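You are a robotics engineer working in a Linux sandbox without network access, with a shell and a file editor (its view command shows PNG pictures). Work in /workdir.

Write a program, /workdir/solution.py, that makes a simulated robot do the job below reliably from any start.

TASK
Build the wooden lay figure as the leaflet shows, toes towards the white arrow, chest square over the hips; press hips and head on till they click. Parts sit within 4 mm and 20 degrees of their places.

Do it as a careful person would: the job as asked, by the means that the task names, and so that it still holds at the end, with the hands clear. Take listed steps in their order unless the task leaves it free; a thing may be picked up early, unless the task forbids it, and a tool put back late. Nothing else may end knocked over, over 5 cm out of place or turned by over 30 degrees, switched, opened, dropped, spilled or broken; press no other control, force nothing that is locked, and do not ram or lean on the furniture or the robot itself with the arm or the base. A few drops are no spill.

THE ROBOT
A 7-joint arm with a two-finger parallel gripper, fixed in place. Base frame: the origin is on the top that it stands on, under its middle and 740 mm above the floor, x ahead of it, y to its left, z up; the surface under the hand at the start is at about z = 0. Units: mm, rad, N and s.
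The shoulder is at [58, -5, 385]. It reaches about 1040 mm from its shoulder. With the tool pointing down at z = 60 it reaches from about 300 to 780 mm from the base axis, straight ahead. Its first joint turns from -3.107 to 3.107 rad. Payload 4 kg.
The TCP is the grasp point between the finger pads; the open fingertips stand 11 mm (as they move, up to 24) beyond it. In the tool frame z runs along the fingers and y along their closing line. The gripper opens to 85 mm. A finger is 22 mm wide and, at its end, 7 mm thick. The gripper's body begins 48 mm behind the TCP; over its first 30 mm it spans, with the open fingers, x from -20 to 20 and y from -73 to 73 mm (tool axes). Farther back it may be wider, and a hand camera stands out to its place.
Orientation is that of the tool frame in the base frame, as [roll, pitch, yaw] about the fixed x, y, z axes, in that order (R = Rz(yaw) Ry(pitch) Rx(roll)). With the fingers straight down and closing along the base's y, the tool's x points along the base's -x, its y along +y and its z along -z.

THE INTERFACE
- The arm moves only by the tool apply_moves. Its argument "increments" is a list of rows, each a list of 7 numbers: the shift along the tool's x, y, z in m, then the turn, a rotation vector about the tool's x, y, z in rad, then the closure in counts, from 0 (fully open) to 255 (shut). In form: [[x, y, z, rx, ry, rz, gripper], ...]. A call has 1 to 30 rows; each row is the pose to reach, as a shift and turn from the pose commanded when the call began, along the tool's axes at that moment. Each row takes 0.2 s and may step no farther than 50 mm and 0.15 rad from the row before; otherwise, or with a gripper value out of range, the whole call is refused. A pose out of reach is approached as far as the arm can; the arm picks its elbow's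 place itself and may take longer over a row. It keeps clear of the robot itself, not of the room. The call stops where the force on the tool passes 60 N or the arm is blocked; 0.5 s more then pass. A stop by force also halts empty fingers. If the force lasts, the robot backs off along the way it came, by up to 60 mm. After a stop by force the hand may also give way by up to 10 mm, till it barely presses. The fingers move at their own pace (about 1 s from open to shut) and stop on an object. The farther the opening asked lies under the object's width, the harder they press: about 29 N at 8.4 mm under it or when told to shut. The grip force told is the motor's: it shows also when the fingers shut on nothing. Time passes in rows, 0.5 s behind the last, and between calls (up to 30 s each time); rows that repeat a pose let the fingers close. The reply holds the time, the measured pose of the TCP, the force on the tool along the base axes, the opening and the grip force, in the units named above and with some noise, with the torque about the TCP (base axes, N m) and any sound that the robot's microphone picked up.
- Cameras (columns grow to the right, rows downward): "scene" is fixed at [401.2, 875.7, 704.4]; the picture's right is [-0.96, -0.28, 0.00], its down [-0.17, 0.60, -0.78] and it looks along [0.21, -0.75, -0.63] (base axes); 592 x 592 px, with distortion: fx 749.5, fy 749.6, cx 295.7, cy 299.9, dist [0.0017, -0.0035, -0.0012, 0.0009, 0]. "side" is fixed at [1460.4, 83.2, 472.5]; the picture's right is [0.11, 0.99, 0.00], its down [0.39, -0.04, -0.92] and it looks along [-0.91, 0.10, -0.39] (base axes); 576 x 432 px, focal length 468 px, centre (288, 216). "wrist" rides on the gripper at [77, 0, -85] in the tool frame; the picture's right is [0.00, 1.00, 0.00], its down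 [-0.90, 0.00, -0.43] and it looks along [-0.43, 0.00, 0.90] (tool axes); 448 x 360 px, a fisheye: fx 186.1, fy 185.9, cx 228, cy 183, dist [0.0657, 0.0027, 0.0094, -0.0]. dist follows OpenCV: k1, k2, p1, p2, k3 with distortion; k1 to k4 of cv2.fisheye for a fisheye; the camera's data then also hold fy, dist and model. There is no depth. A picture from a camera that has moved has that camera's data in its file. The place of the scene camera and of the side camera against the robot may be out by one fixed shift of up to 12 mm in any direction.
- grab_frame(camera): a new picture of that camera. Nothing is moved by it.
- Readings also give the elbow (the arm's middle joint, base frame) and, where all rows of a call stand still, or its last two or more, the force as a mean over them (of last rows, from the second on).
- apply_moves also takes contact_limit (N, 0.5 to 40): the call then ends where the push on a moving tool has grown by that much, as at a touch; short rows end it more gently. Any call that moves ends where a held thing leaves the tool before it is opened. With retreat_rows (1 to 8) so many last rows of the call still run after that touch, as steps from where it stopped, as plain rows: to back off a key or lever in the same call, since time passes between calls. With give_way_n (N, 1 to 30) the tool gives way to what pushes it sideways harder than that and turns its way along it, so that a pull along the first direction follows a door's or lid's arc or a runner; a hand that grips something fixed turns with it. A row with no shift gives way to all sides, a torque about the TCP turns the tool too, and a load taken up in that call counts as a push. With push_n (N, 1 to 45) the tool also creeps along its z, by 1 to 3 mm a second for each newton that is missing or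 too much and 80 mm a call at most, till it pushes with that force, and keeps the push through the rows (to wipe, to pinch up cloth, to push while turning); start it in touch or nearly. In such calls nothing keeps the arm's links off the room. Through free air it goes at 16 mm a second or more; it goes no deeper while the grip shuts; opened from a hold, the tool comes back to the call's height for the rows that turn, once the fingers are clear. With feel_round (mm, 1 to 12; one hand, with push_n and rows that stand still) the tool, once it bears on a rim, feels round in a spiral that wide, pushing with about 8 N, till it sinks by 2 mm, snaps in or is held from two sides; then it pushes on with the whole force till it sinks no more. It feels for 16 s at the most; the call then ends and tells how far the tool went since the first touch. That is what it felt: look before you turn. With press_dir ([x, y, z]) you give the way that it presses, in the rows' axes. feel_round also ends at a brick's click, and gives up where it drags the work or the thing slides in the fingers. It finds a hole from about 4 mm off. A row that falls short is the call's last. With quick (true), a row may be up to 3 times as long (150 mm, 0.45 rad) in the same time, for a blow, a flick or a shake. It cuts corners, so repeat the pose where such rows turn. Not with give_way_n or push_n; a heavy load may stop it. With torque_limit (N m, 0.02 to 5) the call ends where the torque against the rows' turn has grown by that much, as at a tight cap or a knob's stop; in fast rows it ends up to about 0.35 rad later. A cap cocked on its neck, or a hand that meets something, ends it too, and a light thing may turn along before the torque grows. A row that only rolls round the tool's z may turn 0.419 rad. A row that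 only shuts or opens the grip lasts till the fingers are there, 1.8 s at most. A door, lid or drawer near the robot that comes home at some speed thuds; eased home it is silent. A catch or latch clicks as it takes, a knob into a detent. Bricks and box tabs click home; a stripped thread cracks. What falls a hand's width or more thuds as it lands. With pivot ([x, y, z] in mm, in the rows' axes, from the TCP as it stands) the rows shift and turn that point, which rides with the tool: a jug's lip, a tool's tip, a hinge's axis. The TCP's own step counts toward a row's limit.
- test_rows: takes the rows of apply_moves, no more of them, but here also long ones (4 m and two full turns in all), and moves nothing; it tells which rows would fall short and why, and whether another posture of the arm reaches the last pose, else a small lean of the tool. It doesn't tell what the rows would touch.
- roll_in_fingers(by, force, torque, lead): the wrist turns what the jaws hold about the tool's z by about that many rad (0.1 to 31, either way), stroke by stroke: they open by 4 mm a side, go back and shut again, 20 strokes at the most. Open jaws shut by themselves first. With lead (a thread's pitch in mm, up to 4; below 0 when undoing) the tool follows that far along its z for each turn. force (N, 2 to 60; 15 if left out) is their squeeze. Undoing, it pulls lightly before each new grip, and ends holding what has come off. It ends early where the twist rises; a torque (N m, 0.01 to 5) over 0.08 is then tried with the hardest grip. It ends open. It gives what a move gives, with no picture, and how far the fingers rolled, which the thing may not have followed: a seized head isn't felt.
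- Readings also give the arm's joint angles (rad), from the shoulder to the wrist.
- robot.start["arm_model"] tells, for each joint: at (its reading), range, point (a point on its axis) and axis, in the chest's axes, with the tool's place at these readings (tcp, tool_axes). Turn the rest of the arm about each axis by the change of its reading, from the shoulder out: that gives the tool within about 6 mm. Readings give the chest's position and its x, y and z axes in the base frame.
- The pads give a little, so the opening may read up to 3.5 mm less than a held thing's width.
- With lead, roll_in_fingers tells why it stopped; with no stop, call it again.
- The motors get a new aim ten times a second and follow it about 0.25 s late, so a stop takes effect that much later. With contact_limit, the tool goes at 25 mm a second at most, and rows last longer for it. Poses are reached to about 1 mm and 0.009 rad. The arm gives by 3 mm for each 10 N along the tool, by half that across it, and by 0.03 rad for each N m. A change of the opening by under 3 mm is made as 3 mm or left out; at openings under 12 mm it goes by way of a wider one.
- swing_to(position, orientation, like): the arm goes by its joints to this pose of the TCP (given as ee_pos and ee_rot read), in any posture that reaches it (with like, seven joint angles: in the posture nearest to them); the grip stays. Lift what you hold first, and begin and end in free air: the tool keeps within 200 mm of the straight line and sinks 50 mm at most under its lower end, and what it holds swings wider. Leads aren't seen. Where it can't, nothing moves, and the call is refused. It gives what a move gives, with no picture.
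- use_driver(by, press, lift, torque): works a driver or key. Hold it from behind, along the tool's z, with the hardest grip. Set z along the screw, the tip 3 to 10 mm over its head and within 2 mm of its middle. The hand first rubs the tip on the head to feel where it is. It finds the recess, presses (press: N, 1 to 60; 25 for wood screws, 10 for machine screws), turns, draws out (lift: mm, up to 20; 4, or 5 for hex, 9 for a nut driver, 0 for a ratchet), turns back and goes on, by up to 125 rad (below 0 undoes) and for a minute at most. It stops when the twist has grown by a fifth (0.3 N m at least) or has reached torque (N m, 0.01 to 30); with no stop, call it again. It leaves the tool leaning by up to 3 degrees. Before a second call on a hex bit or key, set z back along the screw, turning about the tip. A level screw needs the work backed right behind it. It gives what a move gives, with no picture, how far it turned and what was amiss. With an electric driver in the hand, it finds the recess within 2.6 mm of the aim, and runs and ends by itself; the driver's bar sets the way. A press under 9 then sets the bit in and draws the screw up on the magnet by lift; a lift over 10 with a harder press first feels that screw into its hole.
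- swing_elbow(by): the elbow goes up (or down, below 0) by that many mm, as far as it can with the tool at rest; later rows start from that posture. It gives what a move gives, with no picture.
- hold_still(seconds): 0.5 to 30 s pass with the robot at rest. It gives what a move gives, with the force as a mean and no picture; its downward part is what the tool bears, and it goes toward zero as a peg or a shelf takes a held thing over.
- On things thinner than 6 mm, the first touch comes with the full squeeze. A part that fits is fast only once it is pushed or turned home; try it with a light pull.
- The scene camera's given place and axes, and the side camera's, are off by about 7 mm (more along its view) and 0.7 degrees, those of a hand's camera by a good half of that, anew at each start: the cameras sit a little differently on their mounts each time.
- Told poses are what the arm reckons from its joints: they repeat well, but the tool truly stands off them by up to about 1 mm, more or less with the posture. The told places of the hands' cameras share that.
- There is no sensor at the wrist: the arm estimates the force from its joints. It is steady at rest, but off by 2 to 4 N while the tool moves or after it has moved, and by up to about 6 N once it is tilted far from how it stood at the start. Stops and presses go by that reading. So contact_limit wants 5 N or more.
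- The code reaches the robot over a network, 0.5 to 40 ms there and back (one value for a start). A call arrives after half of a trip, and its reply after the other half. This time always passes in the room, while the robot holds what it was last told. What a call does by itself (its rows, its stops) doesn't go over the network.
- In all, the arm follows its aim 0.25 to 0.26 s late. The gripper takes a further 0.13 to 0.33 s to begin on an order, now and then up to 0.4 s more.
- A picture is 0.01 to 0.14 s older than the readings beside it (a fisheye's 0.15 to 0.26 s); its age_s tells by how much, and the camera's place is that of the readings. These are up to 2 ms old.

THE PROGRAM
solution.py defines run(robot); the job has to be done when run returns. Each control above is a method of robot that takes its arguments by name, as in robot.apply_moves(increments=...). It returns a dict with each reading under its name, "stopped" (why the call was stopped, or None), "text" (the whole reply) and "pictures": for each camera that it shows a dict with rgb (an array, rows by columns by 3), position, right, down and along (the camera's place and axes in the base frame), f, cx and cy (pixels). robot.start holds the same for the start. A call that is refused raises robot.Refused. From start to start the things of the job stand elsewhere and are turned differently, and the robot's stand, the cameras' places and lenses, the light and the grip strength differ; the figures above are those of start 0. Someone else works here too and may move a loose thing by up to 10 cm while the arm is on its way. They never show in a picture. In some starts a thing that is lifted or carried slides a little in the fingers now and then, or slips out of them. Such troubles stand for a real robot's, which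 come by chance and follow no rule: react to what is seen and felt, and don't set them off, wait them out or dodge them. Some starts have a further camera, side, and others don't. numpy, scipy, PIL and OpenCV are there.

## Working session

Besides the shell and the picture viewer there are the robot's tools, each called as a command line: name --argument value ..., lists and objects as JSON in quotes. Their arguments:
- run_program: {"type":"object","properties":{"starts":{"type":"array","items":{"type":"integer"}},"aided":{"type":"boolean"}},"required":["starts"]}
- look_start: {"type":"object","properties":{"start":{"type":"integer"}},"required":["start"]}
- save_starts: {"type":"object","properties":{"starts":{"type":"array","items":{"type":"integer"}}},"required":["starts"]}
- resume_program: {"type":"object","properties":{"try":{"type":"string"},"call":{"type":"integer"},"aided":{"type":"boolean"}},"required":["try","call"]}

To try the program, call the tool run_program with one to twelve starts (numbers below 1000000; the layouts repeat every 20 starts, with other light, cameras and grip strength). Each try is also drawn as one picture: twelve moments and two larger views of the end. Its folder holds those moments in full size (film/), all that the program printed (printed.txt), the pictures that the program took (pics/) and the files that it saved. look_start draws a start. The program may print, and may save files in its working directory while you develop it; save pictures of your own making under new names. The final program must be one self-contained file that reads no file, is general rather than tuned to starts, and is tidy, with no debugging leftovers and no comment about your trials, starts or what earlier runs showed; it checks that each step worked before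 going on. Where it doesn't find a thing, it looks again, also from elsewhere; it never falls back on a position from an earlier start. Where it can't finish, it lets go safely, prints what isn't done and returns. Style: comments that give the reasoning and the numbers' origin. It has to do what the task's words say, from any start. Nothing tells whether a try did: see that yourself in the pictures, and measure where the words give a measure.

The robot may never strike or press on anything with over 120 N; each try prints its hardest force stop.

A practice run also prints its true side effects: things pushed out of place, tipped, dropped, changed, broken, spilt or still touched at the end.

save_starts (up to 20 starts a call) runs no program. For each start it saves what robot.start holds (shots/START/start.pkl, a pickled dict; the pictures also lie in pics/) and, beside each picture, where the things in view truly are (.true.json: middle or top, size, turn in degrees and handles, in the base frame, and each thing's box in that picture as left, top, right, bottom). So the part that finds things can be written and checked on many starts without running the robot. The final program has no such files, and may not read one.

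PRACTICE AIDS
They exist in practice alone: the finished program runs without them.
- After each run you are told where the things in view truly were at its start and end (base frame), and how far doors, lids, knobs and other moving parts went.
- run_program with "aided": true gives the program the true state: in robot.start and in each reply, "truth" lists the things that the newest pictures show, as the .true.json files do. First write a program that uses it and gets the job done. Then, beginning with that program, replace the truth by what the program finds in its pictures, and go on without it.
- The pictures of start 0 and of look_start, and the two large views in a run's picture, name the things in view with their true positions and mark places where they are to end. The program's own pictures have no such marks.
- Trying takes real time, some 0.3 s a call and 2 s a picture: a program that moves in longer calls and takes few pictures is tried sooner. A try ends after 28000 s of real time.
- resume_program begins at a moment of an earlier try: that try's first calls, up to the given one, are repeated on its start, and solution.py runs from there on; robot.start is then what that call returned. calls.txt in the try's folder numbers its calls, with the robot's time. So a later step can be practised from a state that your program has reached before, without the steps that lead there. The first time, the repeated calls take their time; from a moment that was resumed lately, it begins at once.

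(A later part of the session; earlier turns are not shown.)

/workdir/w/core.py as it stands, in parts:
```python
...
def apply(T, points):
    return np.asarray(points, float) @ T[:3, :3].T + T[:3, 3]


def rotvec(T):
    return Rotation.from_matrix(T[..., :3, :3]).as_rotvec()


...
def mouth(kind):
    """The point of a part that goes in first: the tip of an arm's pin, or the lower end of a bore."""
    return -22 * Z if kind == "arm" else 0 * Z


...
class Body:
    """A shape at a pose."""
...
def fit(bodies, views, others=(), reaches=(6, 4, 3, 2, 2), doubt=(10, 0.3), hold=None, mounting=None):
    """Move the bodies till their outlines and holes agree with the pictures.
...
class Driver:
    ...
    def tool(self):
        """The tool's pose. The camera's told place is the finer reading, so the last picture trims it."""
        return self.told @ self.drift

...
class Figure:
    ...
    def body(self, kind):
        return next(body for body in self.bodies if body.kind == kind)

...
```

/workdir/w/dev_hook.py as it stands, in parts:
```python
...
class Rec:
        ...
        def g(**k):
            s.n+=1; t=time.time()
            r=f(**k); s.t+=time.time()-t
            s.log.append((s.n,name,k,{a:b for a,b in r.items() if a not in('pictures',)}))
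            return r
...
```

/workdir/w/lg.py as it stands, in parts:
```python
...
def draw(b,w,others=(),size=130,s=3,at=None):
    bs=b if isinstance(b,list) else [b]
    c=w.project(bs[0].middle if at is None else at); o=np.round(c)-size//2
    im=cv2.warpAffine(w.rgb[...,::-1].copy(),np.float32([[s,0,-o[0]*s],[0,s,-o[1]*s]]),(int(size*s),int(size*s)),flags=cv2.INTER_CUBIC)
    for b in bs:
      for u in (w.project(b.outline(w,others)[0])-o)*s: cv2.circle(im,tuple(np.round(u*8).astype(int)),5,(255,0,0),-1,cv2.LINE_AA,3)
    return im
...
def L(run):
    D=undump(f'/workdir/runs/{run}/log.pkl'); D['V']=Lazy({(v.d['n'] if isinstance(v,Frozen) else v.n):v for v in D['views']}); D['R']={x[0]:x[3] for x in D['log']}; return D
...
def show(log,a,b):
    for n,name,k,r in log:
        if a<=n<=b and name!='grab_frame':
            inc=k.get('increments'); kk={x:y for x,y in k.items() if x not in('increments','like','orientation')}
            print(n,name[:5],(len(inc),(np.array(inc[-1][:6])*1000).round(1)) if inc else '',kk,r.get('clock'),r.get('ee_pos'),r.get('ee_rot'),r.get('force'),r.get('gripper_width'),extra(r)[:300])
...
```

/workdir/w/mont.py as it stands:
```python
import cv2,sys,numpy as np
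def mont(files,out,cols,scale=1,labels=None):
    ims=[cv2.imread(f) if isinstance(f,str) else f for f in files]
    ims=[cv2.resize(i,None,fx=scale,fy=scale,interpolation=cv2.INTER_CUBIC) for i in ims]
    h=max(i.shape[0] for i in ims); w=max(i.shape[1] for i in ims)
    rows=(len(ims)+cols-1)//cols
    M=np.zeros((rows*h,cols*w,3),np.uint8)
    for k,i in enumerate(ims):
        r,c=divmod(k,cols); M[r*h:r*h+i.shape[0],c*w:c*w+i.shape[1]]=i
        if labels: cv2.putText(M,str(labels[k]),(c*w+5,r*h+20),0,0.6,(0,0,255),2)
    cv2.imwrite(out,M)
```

View /workdir/w/a.png

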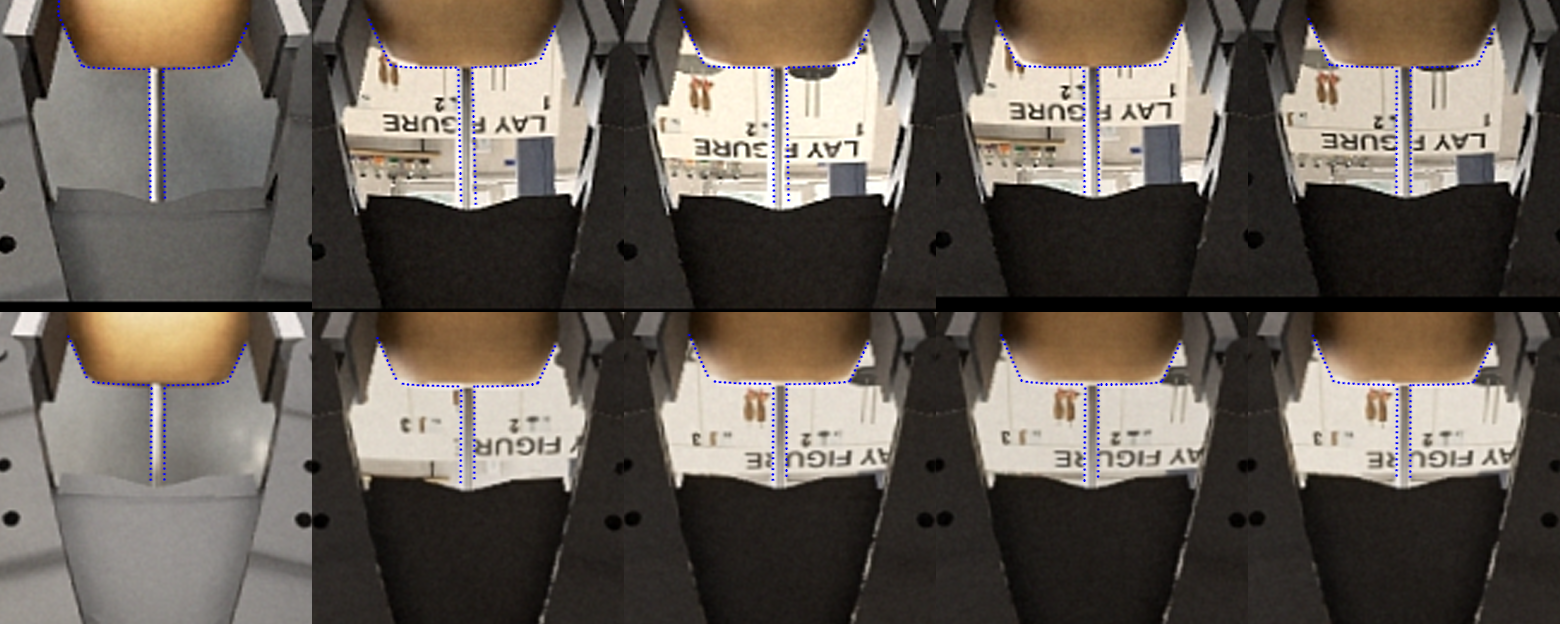

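```bash
cd /workdir; cat src/j_plan.py
```

```text
# --------------------------------------------------------------------------
# Choosing a grasp that serves both for taking a part up and for setting it down.
# Choices are weighed by costs: 0 is an upright hand with room all round, 1 is about one real drawback.
# --------------------------------------------------------------------------

ALL_ROUND = [heading(yaw) for yaw in np.arange(24) * np.pi / 12]


def level_pinches(kind):
    """The pinches with a level closing line that a lying part offers: its two outermost points face each other."""
    hull, lying = SHAPES[kind].hull, rest_poses(kind)[0]
    for closing in [heading(yaw) @ lying[:3, :3] for yaw in np.arange(48) * np.pi / 24]:
        a, b = hull[np.argmax(hull @ closing)], hull[np.argmin(hull @ closing)]
        if angle(a - b, closing) < 0.3:  # well inside the friction cone of rubber on wood
            yield (a + b) / 2, [closing], (a - b) @ closing, 0.6


# Where a part can be pinched: (middle between the pads, closing lines, width, cost).
PINCHES = {
    "shin": [(41 * Z, ALL_ROUND, 18.2, 0), (31 * Z, [Z, -Z], 62.0, 0.6)],
    "thigh": [(41 * Z, ALL_ROUND, 22.0, 0), (28 * Z, [Z, -Z], 56.0, 0.6)],
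    "hips": [(9 * Z, [X, -X], 52.2, 0), (9 * Z, [Y, -Y], 31.4, 0),
             ([14, 0, 14], [Z, -Z], 28.0, 0.6), ([-14, 0, 14], [Z, -Z], 28.0, 0.6)],
    "ball": [(8 * Z, ALL_ROUND, 26.6, 0), (8 * Z, [Z, -Z], 16.0, 0.3)],
    "chest": [(40 * Z, [Y, -Y], 34.6, 0), (40 * Z, [X, -X], 57.8, 0.5), (25 * Z, [Z, -Z], 50.0, 0.6)],
    "arm": [([8.8, 0, 4], [X, -X], 28.4, 0), ([0, 0, -5.5], [Z, -Z], 33.0, 0.8),
            ([5, 0, 5.5], [Y, -Y], 13.8, 0), ([5, 0, 8], [Y, -Y], 13.8, 0.1),
            *[([LIMB_X, 0, z], ALL_ROUND, width, cost) for z, width, cost in
              ((-13, 14.4, 0.3), (-33, 12.6, 0.3), (-53, 12.0, 0.3), (-83, 11.0, 0.9))]],
    "head": [(28 * Z, ALL_ROUND, 27.8, 0), *level_pinches("head")],
}
# Where on the pad the pinch lies: (back from the tip, off the pad's middle, cost). Near an edge it holds worse.
PADS = [(depth, side, deep + 0.05 * abs(side)) for depth, deep in ((11, 0), (7.5, 0.15), (5, 0.45), (3.5, 0.9))
        for side in (0, -3.5, 3.5, -7, 7)] + [(2.5, -8.5, 2.0), (2.5, 8.5, 2.0)]
BACK_OFF = 45.0  # mm behind a grasp from which the hand comes in along its fingers
HOVER = 40.0     # mm over a part's way in at which the swings begin and end
LET_GO = 7.0     # mm by which the fingers open to let go
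SQUEEZE = 9.0    # mm under a part's width at which they press their hardest


class Place:
    """Where a part is to go: the poses that will do, and how far it slides down into them.

    drop is how far above its seat the part may be let go, where the fingers have no room lower down,
    and hover how far above it the swing ends.
    """

    def __init__(self, poses, drop=0.0, hover=HOVER):
        self.poses, self.depth, self.drop, self.hover = poses, 0.0, drop, hover


@dataclass
class Pick:
    """How to take a part: the tool's pose in the part's frame before and after the fingers shut, and
    the posture at BACK_OFF behind it."""
    cost: float
    reach: np.ndarray
    grasp: np.ndarray
    width: float
    opening: float
    posture: np.ndarray


@dataclass
class Put:
    """How to set a part down: which of the place's poses it gets, and the posture in which it hovers."""
    cost: float
    place: Place
    index: int
    drop: float
    posture: np.ndarray


@dataclass
class Plan:
    """How to move a part; lift is how far it is first raised straight up."""
    cost: float
    part: Body
    lift: float
    pick: Pick
    put: Put


@functools.lru_cache(maxsize=None)
def grasp_table(kind):
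    """Tool poses in the part's frame, with their widths and costs: a row for each way in, a column for each pad."""
    pinches = [(axes(closing, np.cross(closing, Z if abs(closing[2]) < 1 else X), middle) @ turn(Y * lean), width, cost)
               for middle, closings, width, cost in PINCHES[kind]
               for closing in closings for lean in np.arange(48) * np.pi / 24]
    poses = np.array([[pose @ shift([side, 0, depth - finger_tip(width)]) for depth, side, _ in PADS]
                      for pose, width, _ in pinches])
    widths, costs = np.array([pinch[1:] for pinch in pinches]).T
    return poses, widths, costs[:, None] + np.array(PADS)[:, 2]


def pinch_points(kind):
    """For each way in, the middle between the pads."""
    grasps, widths, _ = grasp_table(kind)
    return grasps[:, 0, :3, 3] + (finger_tip(widths) - PADS[0][0])[:, None] * grasps[:, 0, :3, 2]


def threading_costs(kind):
    """For each way in, what speaks against it where the part is to go on a rod or into a hole."""
    grasps = grasp_table(kind)[0][:, 0]
    sight = unit((grasps @ MOUNT)[:, :3, 3] - mouth(kind))
    # A camera that looks across the bore has to judge the way in by distance, its weakest sense.
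    costs = 1.2 * np.maximum(0, 0.6 - sight[:, 2])
    if kind == "arm":
        costs += 0.4 * (np.abs(sight[:, 1]) < 0.45 * sight[:, 0])  # the limb hides the pin
    # A push that passes the pinch at a distance turns the part between the pads.
    return costs + 0.07 * np.abs(np.sum(np.cross(pinch_points(kind), Z) * grasps[:, :3, 1], 1))


def askew(kind, pose, skew):
    """The grasp table's poses turned by skew about the upright line through each pinch.

    Fingers that shut from there swivel a lying part into line. That gives the hand new ways
    in where the part is far off or hemmed in.
    """
    grasps = grasp_table(kind)[0]
    if not skew:
        return grasps
    return np.array([turn(skew * pose[2, :3], pinch) for pinch in pinch_points(kind)])[:, None] @ grasps


def swept(width):
    """The room that the hand takes while it comes in or backs off along its fingers."""
    return hand_boxes(width) - [[0, 0, BACK_OFF], [0, 0, 0]]


@functools.lru_cache(maxsize=None)
def clears_itself(kind, way, pad):
    """Whether the hand can come in to a grasp of the table without meeting the part itself."""
    grasps, widths, _ = grasp_table(kind)
    return any(Room.gap(grasps[way, pad], swept(widths[way] + 2 * spare), SHAPES[kind].sparse, 2) > 0.5
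               for spare in (6.0, 2.5))


def tight(gap):
    """The cost of passing something at this distance; 1.5 mm is what pictures and arm may be off together."""
    return np.where(gap > 1.5, 3 / np.clip(gap, 1.5, 6) - 0.5, np.inf)


def parking(room, part, rests):
    """The rest poses, turned all round, at the four roomiest spots of the board within easy reach (540 mm)."""
    spots = apply(room.board.pose, grid(span(-270, 270, 20), span(-85, 85, 20), [BOARD_TOP]))
    free = cKDTree(room.points([part, "rim"])[:, :2]).query(spots[:, :2])[0] - part.shape.radius
    worth = np.where(free > 10, np.minimum(free, 70) - 0.2 * np.abs(np.linalg.norm(spots, axis=1) - 540), -np.inf)
    rests = [rest @ twin for rest in rests for twin in twins(part.kind)]
    poses = []
    for _ in range(4):
        if worth.max() > -np.inf:
            spot = spots[worth.argmax()]
            worth[np.linalg.norm(spots - spot, axis=1) < 90] = -np.inf
            poses += [shift(spot) @ turn(Z * yaw) @ rest for yaw in np.arange(12) * np.pi / 6 for rest in rests]
    return np.array(poses).reshape(-1, 4, 4)


class Planner:
    """Searches for the grasps that bring a part to one of some places; it keeps what it has worked out.

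    After a failure, unrest adds a random cost to each way in and each goal, so that the next try is a different one.
    """

    def __init__(self, driver, part, places, unrest=0.0, without=()):
        self.driver, self.room, self.kin, self.part, self.unrest = driver, driver.room, driver.kin, part, unrest
        self.grasps, self.widths, costs = grasp_table(part.kind)
        self.costs = costs + unrest * driver.random.random((len(costs), 1))
        if places[0].depth:
            self.costs += threading_costs(part.kind)[:, None]
        self.goals = [(place, index) for place in places for index in range(len(place.poses))]
        self.poses = np.concatenate([place.poses for place in places])
        self.whim = unrest * driver.random.random(len(self.poses))
        self.onward = self.rough_cost(self.poses @ self.grasps[:, None, 0])
        self.points = self.room.points([part, *without])
        self.near = self.room.around(self.points, self.poses[:, :3, 3])
        self.known = {}

    def rough_cost(self, tools):
        """A quick rating of tool poses: upright is best; infinite where the arm or the table plainly rules them out."""
        wrist = tools[..., :3, 3] - self.kin.wrist * tools[..., :3, 2]
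        stretch = np.linalg.norm(wrist - self.kin.points[1], axis=-1) / (self.kin.upper + self.kin.fore)
        up = tools[..., 2, :]
        lean, cant = np.arccos(np.clip(-up[..., 2], -1, 1)), np.abs(up[..., 1])  # of the fingers and the closing line
        lowest = np.minimum(up @ [-60, 0, -64, 1], up @ [100, 0, -80, 1])  # the corners of the hand's box and camera
        possible = (stretch > 0.3) & (stretch < 0.985) & (lean < 1.62) & (cant < 0.45) & (lowest > 0)
        return np.where(possible, 0.35 * lean ** 2 + 2 * cant + 8 * np.maximum(stretch - 0.9, 0), np.inf)

    def mishap_cost(self, tools):
        """What speaks against a pinch within 25 mm and 18 degrees of ones that have failed; four rule it out."""
        count = sum((np.linalg.norm(tools[:, :3, 3] - T[:3, 3], axis=1) < 25)
                    & (np.abs(tools[:, :3, 1] @ T[:3, 1]) > 0.95) for T in self.room.mishaps)
        return np.where(count < 4, 0.7 * count, np.inf)

    def floor_cost(self, tools, width):
        return 0.4 * tight(self.room.floor_gaps(tools, hand_boxes(width)) + 0.4)

    def posture_for(self, way):
        """(cost, posture): the easiest posture from which the arm can follow this way of tool poses."""
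        postures = self.kin.postures(way[0])
        for q in postures[np.argsort(self.driver.effort(postures) + 2 * self.kin.strain(postures))][:4]:
            followed = self.driver.track(q, way)
            if followed is not None and self.room.arm_gap(followed, self.points) > 12:
                return self.kin.strain(followed).max(), q
        return np.inf, None

    def room_to_take(self, pose, reach, grasp, width, lift, near):
        """(cost, opening) for coming in over the part at this pose and lifting it."""
        best, tool = (np.inf, None), pose @ reach
        swivel = np.linalg.norm(rotvec(inv(reach) @ grasp))
        if swivel > 0.01 and self.room.gap(tool @ inv(grasp), self.part.shape.boxes, near, 2) < 0:
            return best
        # Askew, the part takes more room between the 22 mm wide pads.
        for spare in (6.0, 4.0, 2.5) + (8.5, 11.0) * int(swivel > 0.01):
            opening = min(width + 2 * spare, 85)
            boxes = swept(opening)
            if best[0] > tight(spare + 1):
                # The part itself and the table's height are better known than the neighbours.
                gap = min(self.room.gap(reach, boxes, self.part.shape.sparse, 6) + 1,
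                          3 * self.room.floor_gap(tool, boxes), self.room.gap(tool, boxes, near, 6))
                best = min(best, (tight(gap), opening), key=lambda choice: choice[0])
        rising = [shift(Z * height) @ tool for height in span(0, lift, 10)]
        return best if best[1] and self.room.gap(rising, hand_boxes(width), near, 2, 1.5) > 1.5 else (np.inf, None)

    def room_to_put(self, tool, width, place):
        """(cost, drop) for bringing the part down to its place and letting go of it."""
        best, boxes = (np.inf, None), swept(width + LET_GO)
        for drop in np.arange(0, place.drop + 0.1, 2.0):
            raised = shift(Z * drop) @ tool
            if best[0] > 0.08 * drop:
                gap = self.room.gap(raised, boxes, self.near, 6)
                cost = 0.08 * drop + tight(gap) + self.floor_cost(raised, width)[0]
                above = [shift(Z * height) @ tool for height in span(drop, place.hover, 10)]
                if cost < best[0] and self.room.gap(above, hand_boxes(width), self.near, 2, 1.5) > 1.5:
                    best = (cost, drop)
        return best

    def once(self, method, tool, *more):
        """The method's answer for a tool pose, worked out once: turned parts give the same poses many times over."""
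        key = (method.__name__, np.round(tool + 1e-4, 2).tobytes())
            self.known[key] = method(tool, *more)

    def blocked(self, tool, width, near):
        """Whether something is in the hand's way, wherever on the pads the pinch lies."""
        return self.room.gap(tool, swept(width + 5) + [[8.5, 0, 0], [-8.5, 0, -8.5]], near, 2) < 1.5

    def posture_to_put(self, tool, place, drop):
        high, low = (shift(Z * height) @ tool for height in (place.hover, drop))
        return self.posture_for([high, low, low @ shift(-BACK_OFF * Z)])

    def open_goals(self, way):
        """The twelve likeliest goals at which the hand has room when it holds the part by this way in."""
        def is_open(j):
            tool = shift(Z * self.goals[j][0].drop) @ self.poses[j] @ self.grasps[way, 0]
            return np.isfinite(self.onward[way, j]) and not self.once(self.blocked, tool, self.widths[way], self.near)

        if way not in self.known:
            self.known[way] = list(itertools.islice(filter(is_open, np.argsort(self.onward[way])), 12))
        return self.known[way]

    def put(self, grasp, width, budget=np.inf, goals=None):
        """The cheapest way under budget to set the part down from this grasp, or None.

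        Goals that turn out to be beyond the arm are struck from the list.
        """
        best, tools = None, self.poses @ grasp
        rough = self.rough_cost(tools) + self.whim
        goals = list(np.argsort(rough)) if goals is None else goals
        for j in goals[:]:
            place, index = self.goals[j]
            room, drop = self.once(self.room_to_put, tools[j], width, place) if rough[j] < budget else (np.inf, None)
            if rough[j] + room < budget:
                strain, posture = self.once(self.posture_to_put, tools[j], place, drop)
                if posture is None:
                    goals.remove(j)
                elif rough[j] + room + strain < budget:
                    best = Put(rough[j] + room + strain, place, index, drop, posture)
                    budget = best.cost - 0.05
        return best

    def direct(self, pose, lift=HOVER, budget=np.inf, patience=400, skew=0.0):
        """The cheapest way found under budget to bring the part from this pose to a place in one grasp, or None."""
        # First the ways in that the arm reaches at both ends; then the pads that stay off the table.
        reaches = askew(self.part.kind, pose, skew)
        tools = pose @ reaches[:, 0]
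        first = self.costs + (self.rough_cost(tools) + self.mishap_cost(tools))[:, None]
        second = self.onward.min(1)
        first[first.min(1) + second >= budget] = np.inf
        for i in np.flatnonzero(np.isfinite(first[:, 0])):
            first[i] += self.floor_cost(pose @ reaches[i], self.widths[i])
        # Pads of one way in tend to fail together, so its later pads wait till other ways were tried.
        bound = first + second[:, None]
        order = np.argsort(bound + 0.12 * np.argsort(np.argsort(first, 1), 1), None)
        near = self.room.around(self.points, apply(pose, [self.part.shape.middle]))
        best, shut = None, {}
        for i, pad in zip(*np.unravel_index(order[np.isfinite(bound.flat[order])], bound.shape)):
            if bound[i, pad] >= budget:
                continue
            reach, grasp, width = reaches[i, pad], self.grasps[i, pad], self.widths[i]
            if i not in shut:
                shut[i] = self.blocked(pose @ reaches[i, 0], width, near)
            if shut[i] or not clears_itself(self.part.kind, i, pad) or not self.open_goals(i):
                continue
            patience -= 1
            if patience < 0:
                break
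            room, opening = self.room_to_take(pose, reach, grasp, width, lift, near)
            put = self.put(grasp, width, budget - first[i, pad] - room, self.open_goals(i)) if opening else None
            if put:
                # The thinned points may be 4 mm too kind, so a grasp that passes is checked against all.
                room, opening = self.room_to_take(pose, reach, grasp, width, lift, self.points)
                tool = pose @ reach
                strain, posture = self.posture_for([tool @ shift(-BACK_OFF * Z), tool, shift(Z * lift) @ tool])
                pick = Pick(first[i, pad] + room + strain, reach, grasp, width, opening, posture)
                shut[i] = posture is None
                if pick.cost + put.cost < budget:
                    best = Plan(pick.cost + put.cost, self.part, lift, pick, put)
                    budget, patience = best.cost - 0.05, min(patience, 60)
        return best

    def holds_good(self, plan):
        """Whether the hand still has room for the plan's grasp, now that things have been seen from close by."""
        pick = plan.pick
        room, opening = self.room_to_take(self.part.pose, pick.reach, pick.grasp, pick.width, plan.lift, self.points)
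        pick.opening = opening or pick.opening
        return room < pick.cost + 0.7

    def detour(self, lift=HOVER, budget=np.inf, patience=24):
        """The first leg of the cheapest way found that sets the part down on the board for a new grasp, or None."""
        poses = parking(self.room, self.part, safe_rests(self.part.kind))
        there = self.costs[:, :1] + self.rough_cost(poses @ self.grasps[:, None, 0])
        first = (self.rough_cost(self.part.pose @ self.grasps[:, 0])[:, None] + there).min(0)
        bound = first + (there + self.onward.min(1)[:, None]).min(0)
        best, order = None, bound.copy()
        for _ in range(patience):
            if not np.isfinite(order).any():
                break
            k = order.argmin()
            # Poses like one that was tried tend to fare alike, so they wait their turn.
            same_turn = np.sum(poses[:, :3, :3] * poses[k, :3, :3], (1, 2)) > 2.6  # within 37 degrees
            same_side_up = poses[:, 2, :3] @ poses[k, 2, :3] > 0.9
            order += 0.3 * same_turn + 0.1 * same_side_up
            order[k] = np.inf
            second = self.direct(poses[k], budget=budget - first[k], patience=120)
            if second:
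                leg = Planner(self.driver, self.part, [Place([poses[k]])], self.unrest)
                plan = leg.direct(self.part.pose, lift, budget - second.cost, 200)
                if plan:
                    plan.cost += second.cost
                    best, budget = plan, plan.cost - 0.25
        return best
```

```bash
cd /workdir; export OMP_NUM_THREADS=1 OPENBLAS_NUM_THREADS=1; cat > w/r202.py <<'E'
from lg import *
import glob
for f in sorted(glob.glob('/workdir/runs/04[3-6]*/notes.txt')):
    run=f.split('/')[-2]; ls=[l.split() for l in open(f)]; D=None
    for i,w in enumerate(ls):
        if len(w)>3 and w[1]=='PLAN' and w[2]=='hips' and w[3]=='Seat':
            rest=[]
            for x in ls[i+1:]:
                if x[1] in('PLAN','PUT'): break
                rest.append(x)
            holds=[x for x in rest if x[1]=='hold']; pr=sum(x[1]=='probe' for x in rest)
            if len(holds)<3: continue
            D=D or L(run); v=D['V'][int(holds[0][0])]; g=inv(v.tool)@v.carried[0].pose
            print(run,w[0],' '.join(w[4:]),'pinch in tool',apply(g,9*Z).round(1),'rod',g[:3,2].round(2),[h[2] for h in holds[:3]],pr,flush=True)
E
cd w; timeout 570 python r202.py
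```

```text
043_start181 424 c1.4(0.6 0.8) L46,52 d0 o64-52 pinch in tool [ 0.4  0.4 13.4] rod [ 0.79 -0.01 -0.61] ['0.96', '0.96', '0.84'] 1
043_start182 423 c1.3(0.5 0.8) L46,52 d0 o64-52 pinch in tool [-0.3  0.  13.1] rod [ 0.79 -0.   -0.61] ['0.97', '0.89', '0.79'] 1
043_start196 481 c1.4(0.5 0.9) L40,52 d0 o64-52 pinch in tool [ 0.1  0.3 13.4] rod [ 0.78 -0.   -0.62] ['0.98', '0.93', '0.9'] 1
044_start184 346 c2.0(0.5 1.5) L38,60 d0 o64-52 pinch in tool [ 0.   0.3 13.7] rod [ 0.86 -0.01 -0.5 ] ['0.98', '0.93', '0.95'] 1
044_start185 341 c2.8(1.8 0.9) L46,52 d0 o64-52 pinch in tool [-0.1 -0.  12.9] rod [-0.8   0.01 -0.6 ] ['0.91', '0.92', '0.91'] 1
044_start186 459 c2.1(0.7 1.3) L45,52 d0 o64-52 pinch in tool [ 0.5 -0.1 13. ] rod [ 0.79 -0.   -0.61] ['0.92', '0.69', '0.79'] 3
044_start187 418 c1.8(0.7 1.1) L45,52 d0 o64-52 pinch in tool [6.9 0.4 9.8] rod [ 0.79 -0.02 -0.61] ['0.91', '0.98', '0.85'] 1
044_start199 347 c2.0(0.7 1.3) L40,52 d0 o64-52 pinch in tool [ 3.1  0.7 13.3] rod [ 0.79 -0.   -0.62] ['0.85', '0.94', '0.84'] 1
045_start183 337 c1.5(0.7 0.8) L46,52 d0 o64-52 pinch in tool [7.2 0.6 9.3] rod [ 0.79 -0.02 -0.61] ['0.96', '0.97', '0.9'] 1
045_start190 307 c1.6(0.4 1.2) L38,60 d0 o64-52 pinch in tool [ 0.4 -0.  13.5] rod [ 0.86 -0.01 -0.51] ['0.95', '0.94', '0.89'] 1
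045_start191 313 c1.4(0.7 0.7) L46,52 d0 o64-52 pinch in tool [ 3.6  0.4 12.2] rod [ 0.8   0.01 -0.6 ] ['0.94', '0.9', '0.86'] 1
045_start199 312 c3.4(1.7 1.7) L32,60 d0 o60-52 pinch in tool [-3.5  0.3 16.2] rod [ 0.86  0.01 -0.51] ['0.93', '0.91', '0.82'] 1
046_start171 419 c1.6(1.3 0.3) L53,45 d0 o64-52 pinch in tool [-4.1  0.1  8.8] rod [-0.71  0.   -0.7 ] ['0.97', '0.94', '0.97'] 1
046_start172 328 c1.8(1.1 0.7) L53,45 d0 o64-52 pinch in tool [-3.5  0.   9.6] rod [-0.71 -0.   -0.7 ] ['0.92', '0.83', '0.79'] 1
046_start173 325 c1.7(0.4 1.3) L38,60 d0 o64-52 pinch in tool [-0.9  0.2 13.3] rod [ 0.87 -0.   -0.5 ] ['0.87', '0.96', '0.96'] 1
046_start174 269 c1.8(1.7 0.2) L61,37 d0 o64-52 pinch in tool [-6.6  0.4 12.8] rod [-0.61 -0.   -0.79] ['0.96', '0.76', '0.81'] 22
046_start175 275 c1.6(0.7 0.9) L40,52 d0 o64-52 pinch in tool [ 3.6  0.3 12.9] rod [ 0.79  0.01 -0.61] ['0.9', '0.93', '0.91'] 1
046_start177 336 c2.1(1.7 0.4) L61,37 d0 o64-52 pinch in tool [-3.4  0.7 12.6] rod [-0.6   0.01 -0.8 ] ['0.97', '0.75', '0.8'] 30
046_start177 556 c2.2(1.7 0.5) L61,37 d0 o64-52 pinch in tool [-3.8  0.7 12.4] rod [-0.61  0.02 -0.79] ['0.97', '0.85', '0.83'] 21
```

```bash
cd /workdir; sed -n '/^def fit/,$p' src/e_view.py; grep -n "def upright" -A8 src/*.py | head -30; sed -n '/^class Body/,/^class Group/p' src/*.py
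```

```text
def fit(bodies, views, others=(), reaches=(6, 4, 3, 2, 2), doubt=(10, 0.3), hold=None, mounting=None):
    """Move the bodies till their outlines and holes agree with the pictures.

    doubt (mm, rad) is how far off the present poses may be. hold(body) may give further rows
    (slopes against the body's shift and turn, and the miss), such as that it rests on the table.
    With a mounting, that camera's error is fitted too. Gives each body's share of matched outline.
    """
    first = [body.pose for body in bodies]
    size = 7 * len(bodies) + 6
    for reach in reaches:
        slopes, misses, weights, tallies = [np.zeros((0, size))], [[]], [[]], np.zeros((len(bodies), 2))
        for i, body in enumerate(bodies):
            for view in views:
                rows, tally = body.measure(view, others, reach)
                tallies[i] += tally
                g = pixel_slopes(view, rows)
                J = np.zeros((len(rows), size))
                J[:, 7 * i:7 * i + 7] = np.hstack([g, np.cross(rows[:, :3] - body.middle, g), rows[:, 7:]])
                if view.mounting is mounting:
                    R = view.pose[:3, :3]
                    J[:, -6:] = -np.hstack([g @ R, np.cross(rows[:, :3] - view.eye, g) @ R])
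                slopes.append(J), misses.append(rows[:, 5]), weights.append(rows[:, 6])
        J, miss, weight = map(np.concatenate, (slopes, misses, weights))
        A, b = np.zeros((size, size)), np.zeros(size)
        for i, body in enumerate(bodies):
            own = slice(7 * i, 7 * i + 6)
            back = np.concatenate([apply(first[i], body.shape.middle) - body.middle, rotvec(first[i] @ inv(body.pose))])
            rows = np.column_stack([np.eye(6), back]) / np.repeat(doubt, 3)[:, None]
            if hold:
                rows = np.vstack([rows, hold(body)])
            A[own, own], b[own] = rows[:, :6].T @ rows[:, :6], rows[:, :6].T @ rows[:, 6]
            # Blur and shading make outlines look 0.3 mm too wide or narrow, which must not pass for distance.
            A[own.stop, own.stop] = 0.3 ** -2
        A[-6:, -6:] = np.diag(np.repeat([5.0, 0.01], 3) ** -2)
        step = np.zeros(size)
        for scale in np.geomspace(reach, max(0.5, reach / 5), 6):
            w = weight / (1 + ((miss - J @ step) / scale) ** 2) ** 2
            step = np.linalg.solve(A + J.T @ (J * w[:, None]), b + J.T @ (miss * w))
        for body, move in zip(bodies, step[:-6].reshape(-1, 7)):
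            body.pose = shift(move[:3]) @ turn(move[3:6], body.middle) @ body.pose
        if mounting:
            mounting.error = mounting.error @ shift(step[-6:-3]) @ turn(step[-3:])
    for body, tally in zip(bodies, tallies):
        body.seen = tally[1]
    return tallies[:, 0] / np.maximum(tallies[:, 1], 1)


src/h_find.py:74:def upright(body, slack=0.001):
src/h_find.py-75-    """A hold for fit: the body leans by about slack rad at most."""
src/h_find.py-76-    return np.column_stack([np.eye(6)[3:5], np.cross(body.pose[:3, 2], Z)[:2]]) / slack
src/h_find.py-77-
src/h_find.py-78-
src/h_find.py-79-def standing(body):
src/h_find.py-80-    """A hold for fit: the body is upright, and its origin lies on the table to a third of a mm."""
src/h_find.py-81-    return np.vstack([upright(body), 3 * np.append(np.eye(6)[2], -body.pose[2, 3])])
src/h_find.py-82-
class Body:
    """A shape at a pose."""

    def __init__(self, kind, pose):
        self.kind, self.shape, self.pose = kind, SHAPES[kind], pose
        self.seen = 0  # how many points of its outline the last fit's pictures showed
        self.match = 0.0  # the share of those that had an edge, where that is kept

    @property
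    def middle(self):
        return apply(self.pose, self.shape.middle)

    def cloud(self):
        return apply(self.pose, self.shape.points)

    def overlaps(self, other):
        """Whether a good part of this body lies in or on the other, as no two real things can."""
        if np.linalg.norm(self.middle - other.middle) > self.shape.radius + other.shape.radius:
            return False
        points = apply(inv(other.pose) @ self.pose, self.shape.points[::5])
        return np.mean(other.shape.inside(points) | (other.shape.tree.query(points)[0] < 2)) > 0.3

    def hides(self, eye, points, colours=""):
        back = inv(self.pose)
        return self.shape.hides(apply(back, eye), apply(back, points), colours)

    def outline(self, view, others=()):
        """The visible outline in a picture, a point to every 2 px: points, outward normals, and each point's colour."""
        points, normals, colours = self.shape.outline(apply(inv(self.pose), view.eye), 2 / view.focal[0])
        points, normals = apply(self.pose, points), normals @ self.pose[:3, :3].T
        seen = view.shows(points)
        for other in [*others, *view.carried]:
            if other is not self:
                seen[seen] = ~other.hides(view.eye, points[seen] + normals[seen], colours[seen])
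        return points[seen], normals[seen], colours[seen]

    def measure(self, view, others, reach):
        """Compare the body with a picture.

        Gives rows of (point, direction in the picture, miss along it in px, weight, px by which it
        shifts if the body swells by 1 mm), and how much of the outline has an edge within a pixel.
        """
        points, normals, colours = self.outline(view, others)
        if len(points) < 8:
            return np.zeros((0, 8)), (0, 0)
        uv = view.project(points)
        swell = (view.project(points + 0.1 * normals) - uv) / 0.1
        across = unit(swell)
        miss, strength = view.find_edges(uv, across, reach)
        # Neighbouring points err alike (shading, a slightly wrong shape), so each counts for little.
        weight = np.clip((strength - 1.5) / 6, 0, 1) * np.where(colours == "steel", 0.6, 1.0)
        rows = [np.column_stack([points, across, miss, weight, np.linalg.norm(swell, axis=1)])]
        wood = colours != "steel"
        tally = np.sum((np.abs(miss) < 1) * np.clip((strength - 1) / 3, 0, 1) * wood), wood.sum()
        for mouth, outward in self.shape.holes:
            mouth, outward = apply(self.pose, [mouth]), self.pose[:3, :3] @ outward
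            radius = BORE * view.focal[0] / np.linalg.norm(view.eye - mouth)
            rim = mouth + outward + 4 * np.vstack([self.pose[:3, :2].T, -self.pose[:3, :2].T])
            if (radius < 1.4 or angle(outward, view.eye - mouth[0]) > 1.05 or not view.shows(rim).all()
                    or any(other.hides(view.eye, rim).any() for other in [self, *others, *view.carried])):
                continue
            spot = view.find_hole(view.project(mouth[0]), radius, reach)
            if spot is not None:
                # A hole's middle is free of the shading that shifts edges, so it counts like 30 of them.
                off = spot - view.project(mouth[0])
                rows.append(np.column_stack([mouth[[0, 0]], np.eye(2), off, [30, 30], [0, 0]]))
        return np.vstack(rows), tally


class Group:
```

```bash
cd /workdir; export OMP_NUM_THREADS=1 OPENBLAS_NUM_THREADS=1; cat > w/r203.py <<'E'
from lg import *
def pinched(pose, tool, sl=0.012):
    def hold(body):
        back = np.concatenate([apply(pose, body.shape.middle) - body.middle, rotvec(pose @ inv(body.pose))])
        ways = np.array([[*tool[:3,1]/0.7,0,0,0],[0,0,0,*tool[:3,0]/sl],[0,0,0,*tool[:3,2]/sl]])
        return np.column_stack([ways, ways@back])
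    return hold
for run,ns in (('046_start177',(362,375,378,406,409,437,440,468,471,499,502)),('046_start177',(580,593,596,641,644,680,683,718,721)),('046_start174',(293,306,309,353,356,408,411,454,457))):
    D=L(run); V=D['V']
    first=None
    for n in ns:
        v=V[n]; b=v.carried[0]; now=inv(v.tool)@b.pose
        if first is None: first=now
        out='%s %d used %s %s |'%(run,n,(apply(now,mouth('hips'))-apply(first,mouth('hips'))).round(1),np.degrees(rotvec(now@inv(first))).round(1))
        for doubt,re_ in (((1.0,0.025),(4,3,2,2)),((3,0.1),(10,7,5,3,2,2)),((3,0.1),(4,3,2,2,2,2))):
            p=Body('hips',v.tool@first); v.carried=[p]
            m=fit([p],[v],(),re_,doubt,pinched(p.pose,v.tool))[0]; d=inv(v.tool)@p.pose
            out+=' %.2f %s %s |'%(m,(apply(d,mouth('hips'))-apply(first,mouth('hips'))).round(1),np.degrees(rotvec(d@inv(first))).round(1))
        print(out)
E
cd w; python r203.py | sed 's/046_start//; s/  */ /g'
```

```text
177 362 used [0. 0. 0.] [-0. 0. -0.] | 0.97 [-0.1 -0. 0.1] [ 0.1 -0.1 0. ] | 0.98 [-0.3 -0. 0.3] [ 0.1 -0.2 0. ] | 0.98 [-0.2 -0. 0.2] [ 0.1 -0.1 0. ] |
177 375 used [ 2.4 -0.2 1.1] [-0.8 1.2 0.3] | 0.74 [ 2.5 -0.3 1. ] [ 0.3 0.9 -0.2] | 0.77 [ 2.2 -0.4 1.4] [-0.1 1.3 0.1] | 0.77 [ 5.6 0.4 -2.5] [-0. 3.4 0.1] |
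177 378 used [ 2.5 -0. 0.9] [-1. 1.2 0.3] | 0.76 [ 2.5 -0.1 0.9] [ 0.2 0.8 -0.1] | 0.79 [ 6.5 0.9 -3.5] [-0.3 4.8 0.3] | 0.75 [ 6. 0.8 -3. ] [-0.1 4. 0.2] |
177 406 used [ 2.5 -0.3 1. ] [-0.7 1.2 0.3] | 0.80 [ 2.4 -0.4 1.1] [-0.4 1. 0.3] | 0.80 [ 2.5 -0.4 1.1] [-0.4 1.6 0.4] | 0.80 [ 2.5 -0.4 1.1] [-0.4 1.6 0.4] |
177 409 used [ 2.3 -0.2 1.1] [-0.9 0.8 0.3] | 0.72 [3. 0.7 0.2] [-0. 1.4 0. ] | 0.78 [ 6. 0.8 -3. ] [-0.2 4.1 0.3] | 0.76 [ 7.2 0.7 -3.7] [-0.1 6.1 0.3] |
177 437 used [ 2.6 -0.3 0.9] [-0.7 1.3 0.3] | 0.77 [ 2.5 -0.4 1. ] [-0.4 1.1 0.3] | 0.78 [ 2.7 -0.4 0.9] [-0.4 1.9 0.4] | 0.78 [ 2.7 -0.4 0.9] [-0.4 1.9 0.4] |
177 440 used [ 2.4 -0.1 1. ] [-0.9 1. 0.3] | 0.73 [ 2. -0.3 1.4] [-0.5 0.5 0.4] | 0.80 [ 5. -0.2 -1.7] [-0.6 3.7 0.5] | 0.76 [ 5.7 0.7 -2.7] [-0. 3.7 0.2] |
177 468 used [ 2.6 -0.2 0.9] [-0.8 1.4 0.3] | 0.76 [ 2.5 -0.3 1. ] [-0.4 1.2 0.3] | 0.78 [ 2.7 -0.3 0.8] [-0.4 1.8 0.4] | 0.76 [ 2.7 -0.3 0.9] [-0.5 1.8 0.4] |
177 471 used [ 2.2 -0.2 1.2] [-0.8 0.7 0.3] | 0.72 [ 2.1 -0.3 1.4] [-0.4 0.5 0.4] | 0.78 [ 5.7 0.6 -2.7] [-0.1 3.3 0.2] | 0.75 [ 6.3 0.9 -3.3] [-0.3 4.4 0.3] |
177 499 used [ 2.6 -0.2 0.9] [-0.8 1.3 0.2] | 0.78 [ 2.6 -0.3 0.9] [-0.4 1.2 0.3] | 0.78 [ 2.9 -0.3 0.7] [-0.5 1.9 0.4] | 0.78 [ 2.9 -0.3 0.7] [-0.4 2. 0.4] |
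177 502 used [ 2.3 -0.1 1.1] [-0.9 0.7 0.3] | 0.74 [ 2. -0.3 1.4] [-0.5 0.4 0.4] | 0.78 [ 3.8 0.1 -0.5] [-0.8 2.3 0.6] | 0.75 [ 5.9 0.8 -2.9] [-0.1 3.7 0.2] |
177 580 used [0. 0. 0.] [ 0. -0. -0.] | 0.97 [-0.1 -0. 0.1] [ 0.1 -0.2 0. ] | 0.96 [-0.2 -0.1 0.2] [ 0.2 -0.3 0. ] | 0.97 [-0.2 -0.1 0.2] [ 0.2 -0.4 0. ] |
177 593 used [-0.3 0. -0.5] [-1.1 0.9 0.3] | 0.87 [-0.6 -0.4 -0.2] [-0.3 0.4 0.3] | 0.85 [-1.3 -0.3 0.5] [-0.4 0.8 0.4] | 0.83 [-1.5 -0.3 0.7] [-0.4 0.6 0.4] |
177 596 used [-0.2 0.3 -0.7] [-1.4 1. 0.4] | 0.82 [-0.5 -0.2 -0.3] [-0.4 0.5 0.4] | 0.83 [-0.8 -0.1 0. ] [-0.5 1.2 0.4] | 0.86 [-2.3 -0.3 1.6] [-0.4 -0.3 0.3] |
177 641 used [-0.6 -0.1 -0.3] [-1. 0.7 0.2] | 0.88 [-0.7 -0.4 -0.1] [-0.2 0.3 0.2] | 0.87 [-1.7 -0.3 0.8] [-0.4 0.6 0.3] | 0.84 [-1.9 -0.3 1. ] [-0.4 0.4 0.3] |
177 644 used [-0.3 0.2 -0.6] [-1.3 0.9 0.4] | 0.80 [-0.8 -0.3 -0.1] [-0.3 0.2 0.3] | 0.85 [-1.6 -0.3 0.8] [-0.4 0.5 0.3] | 0.85 [-2.4 -0.3 1.6] [-0.4 -0.3 0.3] |
177 680 used [-0.5 -0. -0.5] [-1. 0.9 0.2] | 0.85 [-0.8 -0.4 -0.3] [-0.2 0.3 0.2] | 0.84 [-1.7 -0.2 0.7] [-0.4 1. 0.4] | 0.83 [ 0.8 0.2 -2. ] [-0.2 1.4 0.2] |
177 683 used [-0.3 0.3 -0.7] [-1.4 0.8 0.3] | 0.77 [-0.6 -0.3 -0.3] [-0.3 0.4 0.3] | 0.76 [-0.3 -0.1 -0.6] [-0.3 1. 0.2] | 0.71 [ 0.4 0.1 -1.3] [0.1 0.2 0. ] |
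177 718 used [-0.5 -0. -0.5] [-1. 1. 0.3] | 0.84 [-0.8 -0.3 -0.4] [-0.1 0.1 0.1] | 0.83 [ 0.9 0.2 -2.2] [-0.1 1.3 0.2] | 0.78 [ 1.1 0.2 -2.3] [-0.2 1.4 0.2] |
177 721 used [-0.2 0.3 -0.9] [-1.3 1.2 0.5] | 0.79 [-0.5 -0.1 -0.5] [-0.3 0.3 0.3] | 0.79 [ 0.5 -0.1 -1.6] [-0.5 2.9 0.5] | 0.79 [ 0.6 0.2 -1.8] [-0.1 0.7 0.2] |
174 293 used [0. 0. 0.] [ 0. -0. -0.] | 0.98 [ 0. -0. 0.] [ 0. 0.2 -0. ] | 0.96 [ 0. -0. 0.1] [ 0.1 0.4 -0. ] | 0.96 [ 0. -0. 0.1] [ 0.1 0.5 -0. ] |
174 306 used [ 1. -0.1 -0.6] [2.8 2.8 2.3] | 0.64 [ 0.5 -0.1 -0.2] [ 0.1 1.3 -0. ] | 0.94 [ 0.2 -0.1 0.4] [-0.1 3.5 0.1] | 0.94 [ 0.3 -0.2 0.2] [-0.1 3.7 0.1] |
174 309 used [ 1. -0. -0.6] [2.8 3. 2.4] | 0.65 [ 0.6 0. -0.3] [0. 1.3 0. ] | 0.92 [ 0.4 -0. 0.2] [-0.1 3.4 0.1] | 0.94 [ 0.5 -0. 0. ] [-0.1 3.6 0.1] |
174 353 used [ 0.8 -0.3 -0.5] [2.8 2.8 2.4] | 0.65 [ 0.4 -0. -0.2] [ 0.1 1.2 -0. ] | 0.92 [ 0.2 -0.1 0.2] [-0. 3.3 0. ] | 0.92 [ 0.2 -0.1 0.2] [-0. 3.2 0. ] |
174 356 used [ 1. -0. -0.7] [2.8 3. 2.4] | 0.75 [ 0.5 0. -0.4] [0. 1.3 0. ] | 0.95 [ 0.4 -0. -0. ] [-0.1 3.5 0.1] | 0.95 [ 0.4 -0. -0.1] [-0.1 3.5 0.1] |
174 408 used [ 0.7 -0.1 -0.5] [2.8 2.6 2.5] | 0.75 [ 0.3 -0. -0.3] [ 0.1 1.2 -0. ] | 0.93 [ 0.2 -0. 0. ] [-0.1 3.2 0.1] | 0.93 [ 0.2 -0.1 0.1] [-0.1 3.1 0.1] |
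174 411 used [ 0.8 -0. -0.6] [2.8 2.8 2.5] | 0.78 [ 0.4 0. -0.5] [ 0.1 1.3 -0. ] | 0.95 [ 0.2 -0. -0. ] [-0.1 3.2 0.1] | 0.95 [ 0.3 -0. -0.1] [-0.1 3.2 0.1] |
174 454 used [ 0.5 -0.1 -0.5] [2.6 2.5 2.5] | 0.76 [ 0.3 -0. -0.4] [0.1 1.2 0. ] | 0.89 [-0.1 -0.1 0.2] [-0.1 2.5 0.1] | 0.88 [-0. -0.1 0.1] [-0.1 2.6 0.1] |
174 457 used [ 0.6 -0.1 -0.6] [2.9 2.5 2.4] | 0.83 [ 0.3 0. -0.5] [ 0.1 1.3 -0. ] | 0.90 [-0.1 -0. 0.1] [-0.1 2.6 0.1] | 0.91 [-0. -0. 0.] [-0.1 2.6 0.1] |
```

```bash
cd /workdir; export OMP_NUM_THREADS=1 OPENBLAS_NUM_THREADS=1; cat > w/r204.py <<'E'
from lg import *
D=L('046_start177'); V=D['V']
show(D['log'],356,378); show(D['log'],576,590)
ims=[]
for n0,ns in ((362,(362,375,378)),(580,(580,593,596))):
    v=V[n0]; first=inv(v.tool)@v.carried[0].pose; row=[]
    for n in ns:
        v=V[n]; p=Body('hips',v.tool@first); v.carried=[p]
        row.append(draw(p,v,size=120,s=4,at=apply(p.pose,12*Z)))
    ims.append(np.hstack(row))
cv2.imwrite('a.png',np.vstack(ims))
E
cd w; python r204.py | cut -c1-210
```

```text
356 apply (1, array([ 0.2,  0.4, -0.1,  5.8,  6.6, 21.4])) {} 522.3 [566.5, 33.4, 56.0] [-3.094, -1.07, 1.004] [1.4, 2.4, 0.2] 64.4 
357 apply (2, array([ 0., -0., 45.,  0.,  0., -0.])) {'contact_limit': 8} 524.6 [586.5, 68.0, 34.4] [-3.096, -1.072, 1.004] [1.8, 2.5, 1.3] 64.4 
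358 apply (1, array([0., 0., 0., 0., 0., 0.])) {} 525.9 [586.5, 68.1, 34.4] [-3.096, -1.072, 1.004] [1.7, 2.6, 1.5] 52.2 
359 hold_  {'seconds': 0.5} 526.9 [586.5, 68.0, 34.4] [-3.096, -1.072, 1.004] [1.8, 2.6, 1.7] 52.2 
360 apply (4, array([ 35.1,  -0.9, -19.1,  -0. ,   0. ,  -0. ])) {'contact_limit': 15} 529.0 [586.2, 68.4, 75.3] [-3.096, -1.07, 1.005] [1.6, 4.4, 0.7] 52.2 
361 hold_  {'seconds': 0.5} 530.0 [586.2, 68.3, 74.9] [-3.096, -1.072, 1.003] [1.6, 4.3, 0.6] 52.2 
363 swing  {'position': [585.8226618806317, 68.29072578996386, 247.07634352378432]} 532.0 [585.7, 68.3, 247.5] [-3.098, -1.068, 1.007] [3.4, 2.3, 1.0] 52.2 
364 swing  {'position': [528.3413144545523, 176.2961036866884, 141.75089873220304]} 535.8 [528.0, 175.9, 141.7] [-2.369, -0.031, 0.501] [2.3, 2.8, 1.8] 52.2 
365 swing  {'position': [476.0818783431692, 269.9959941571945, 247.06654640173645]} 539.7 [476.5, 270.5, 247.6] [3.141, 0.653, 0.002] [-0.5, 4.4, 0.6] 52.2 
366 swing  {'position': [476.2190353310977, 270.0938020629476, 207.0619783270812]} 540.6 [476.1, 270.5, 206.5] [3.142, 0.653, -0.007] [-1.0, 2.0, 2.3] 51.4 
367 apply (3, array([30., 55.,  0.,  0.,  0.,  0.])) {} 541.9 [499.4, 214.5, 188.3] [3.142, 0.653, -0.007] [-1.8, 2.6, 1.1] 51.4 
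368 hold_  {'seconds': 0.5} 542.9 [499.4, 214.8, 188.5] [3.142, 0.653, -0.007] [-1.3, 1.6, 1.3] 51.4 
370 apply (5, array([ -59.9, -110. ,    0.2,    2.4,   -1.9,   -0.2])) {} 544.5 [452.7, 325.4, 225.0] [-3.138, 0.655, -0.003] [0.5, -0.5, -0.1] 51.4 
371 hold_  {'seconds': 0.5} 545.5 [452.7, 325.0, 224.9] [-3.136, 0.655, -0.003] [0.3, -0.9, 0.1] 51.4 
373 apply (3, array([29.7, 55.3, -0.1, -0.6,  0.9, -0. ])) {} 546.6 [476.3, 269.4, 207.1] [-3.135, 0.656, -0.004] [0.0, 2.4, 1.9] 51.4 
374 hold_  {'seconds': 0.5} 547.7 [476.1, 269.9, 207.4] [-3.136, 0.655, -0.004] [-0.1, 2.5, 2.0] 51.4 
376 apply (1, array([ 15.6,  -0.6,  22.3,   3.2, -11.7,  -4.4])) {'contact_limit': 8} 549.8 [474.2, 270.2, 179.9] [-3.13, 0.665, 0.002] [0.2, 1.5, 1.9] 51.4 
377 hold_  {'seconds': 0.5} 550.8 [474.5, 270.0, 180.2] [-3.129, 0.663, 0.002] [0.2, 1.5, 1.8] 51.4 
576 apply (1, array([0., 0., 0., 0., 0., 0.])) {} 801.3 [567.0, 72.8, 34.3] [3.021, -1.069, 1.668] [1.5, 2.7, 1.3] 52.2 
577 hold_  {'seconds': 0.5} 802.3 [567.0, 72.7, 34.3] [3.021, -1.069, 1.668] [1.6, 2.7, 1.4] 52.2 
578 apply (4, array([ 35.2,   2.4, -18.9,  -0. ,   0. ,  -0. ])) {'contact_limit': 15} 804.4 [567.5, 72.8, 74.9] [3.02, -1.069, 1.668] [1.5, 4.1, -0.2] 52.2 
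579 hold_  {'seconds': 0.5} 805.5 [567.5, 72.9, 74.5] [3.021, -1.069, 1.668] [1.5, 4.1, -0.1] 52.2 
581 swing  {'position': [566.8139835130925, 72.52141776080543, 133.9129437074967]} 806.7 [566.8, 72.0, 134.1] [3.021, -1.069, 1.668] [1.8, 1.4, -1.1] 51.4 
582 swing  {'position': [537.4494862744947, 144.56424717188418, 125.9868938342819]} 810.1 [537.4, 144.5, 126.4] [-2.341, -0.527, 0.881] [2.2, 4.5, 1.8] 51.4 
583 swing  {'position': [508.55229405255454, 205.13496436064764, 149.09150765958282]} 813.4 [508.7, 205.3, 149.0] [-2.4, 0.258, 0.679] [-0.2, 1.6, 1.0] 51.4 
584 swing  {'position': [476.28743548556884, 270.0955581548229, 207.132715973642]} 816.8 [476.4, 270.0, 207.5] [3.136, 0.654, -0.007] [-0.1, 2.8, -0.2] 51.4 
585 apply (3, array([30., 55., -0., -0.,  0., -0.])) {} 818.0 [500.4, 214.5, 189.1] [3.138, 0.656, -0.007] [-0.6, 1.7, 2.0] 51.4 
586 hold_  {'seconds': 0.5} 819.0 [500.2, 214.8, 189.4] [3.136, 0.654, -0.007] [-0.4, 2.6, 0.5] 51.4 
588 apply (5, array([ -60.5, -110.1,   -0.6,   -1.3,    2. ,   -0.1])) {} 820.6 [452.7, 325.1, 226.2] [3.136, 0.654, -0.007] [0.4, 1.9, 1.3] 51.4 
589 hold_  {'seconds': 0.5} 821.6 [452.7, 325.0, 226.0] [3.136, 0.654, -0.007] [-0.7, 1.8, 1.9] 51.4 
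```

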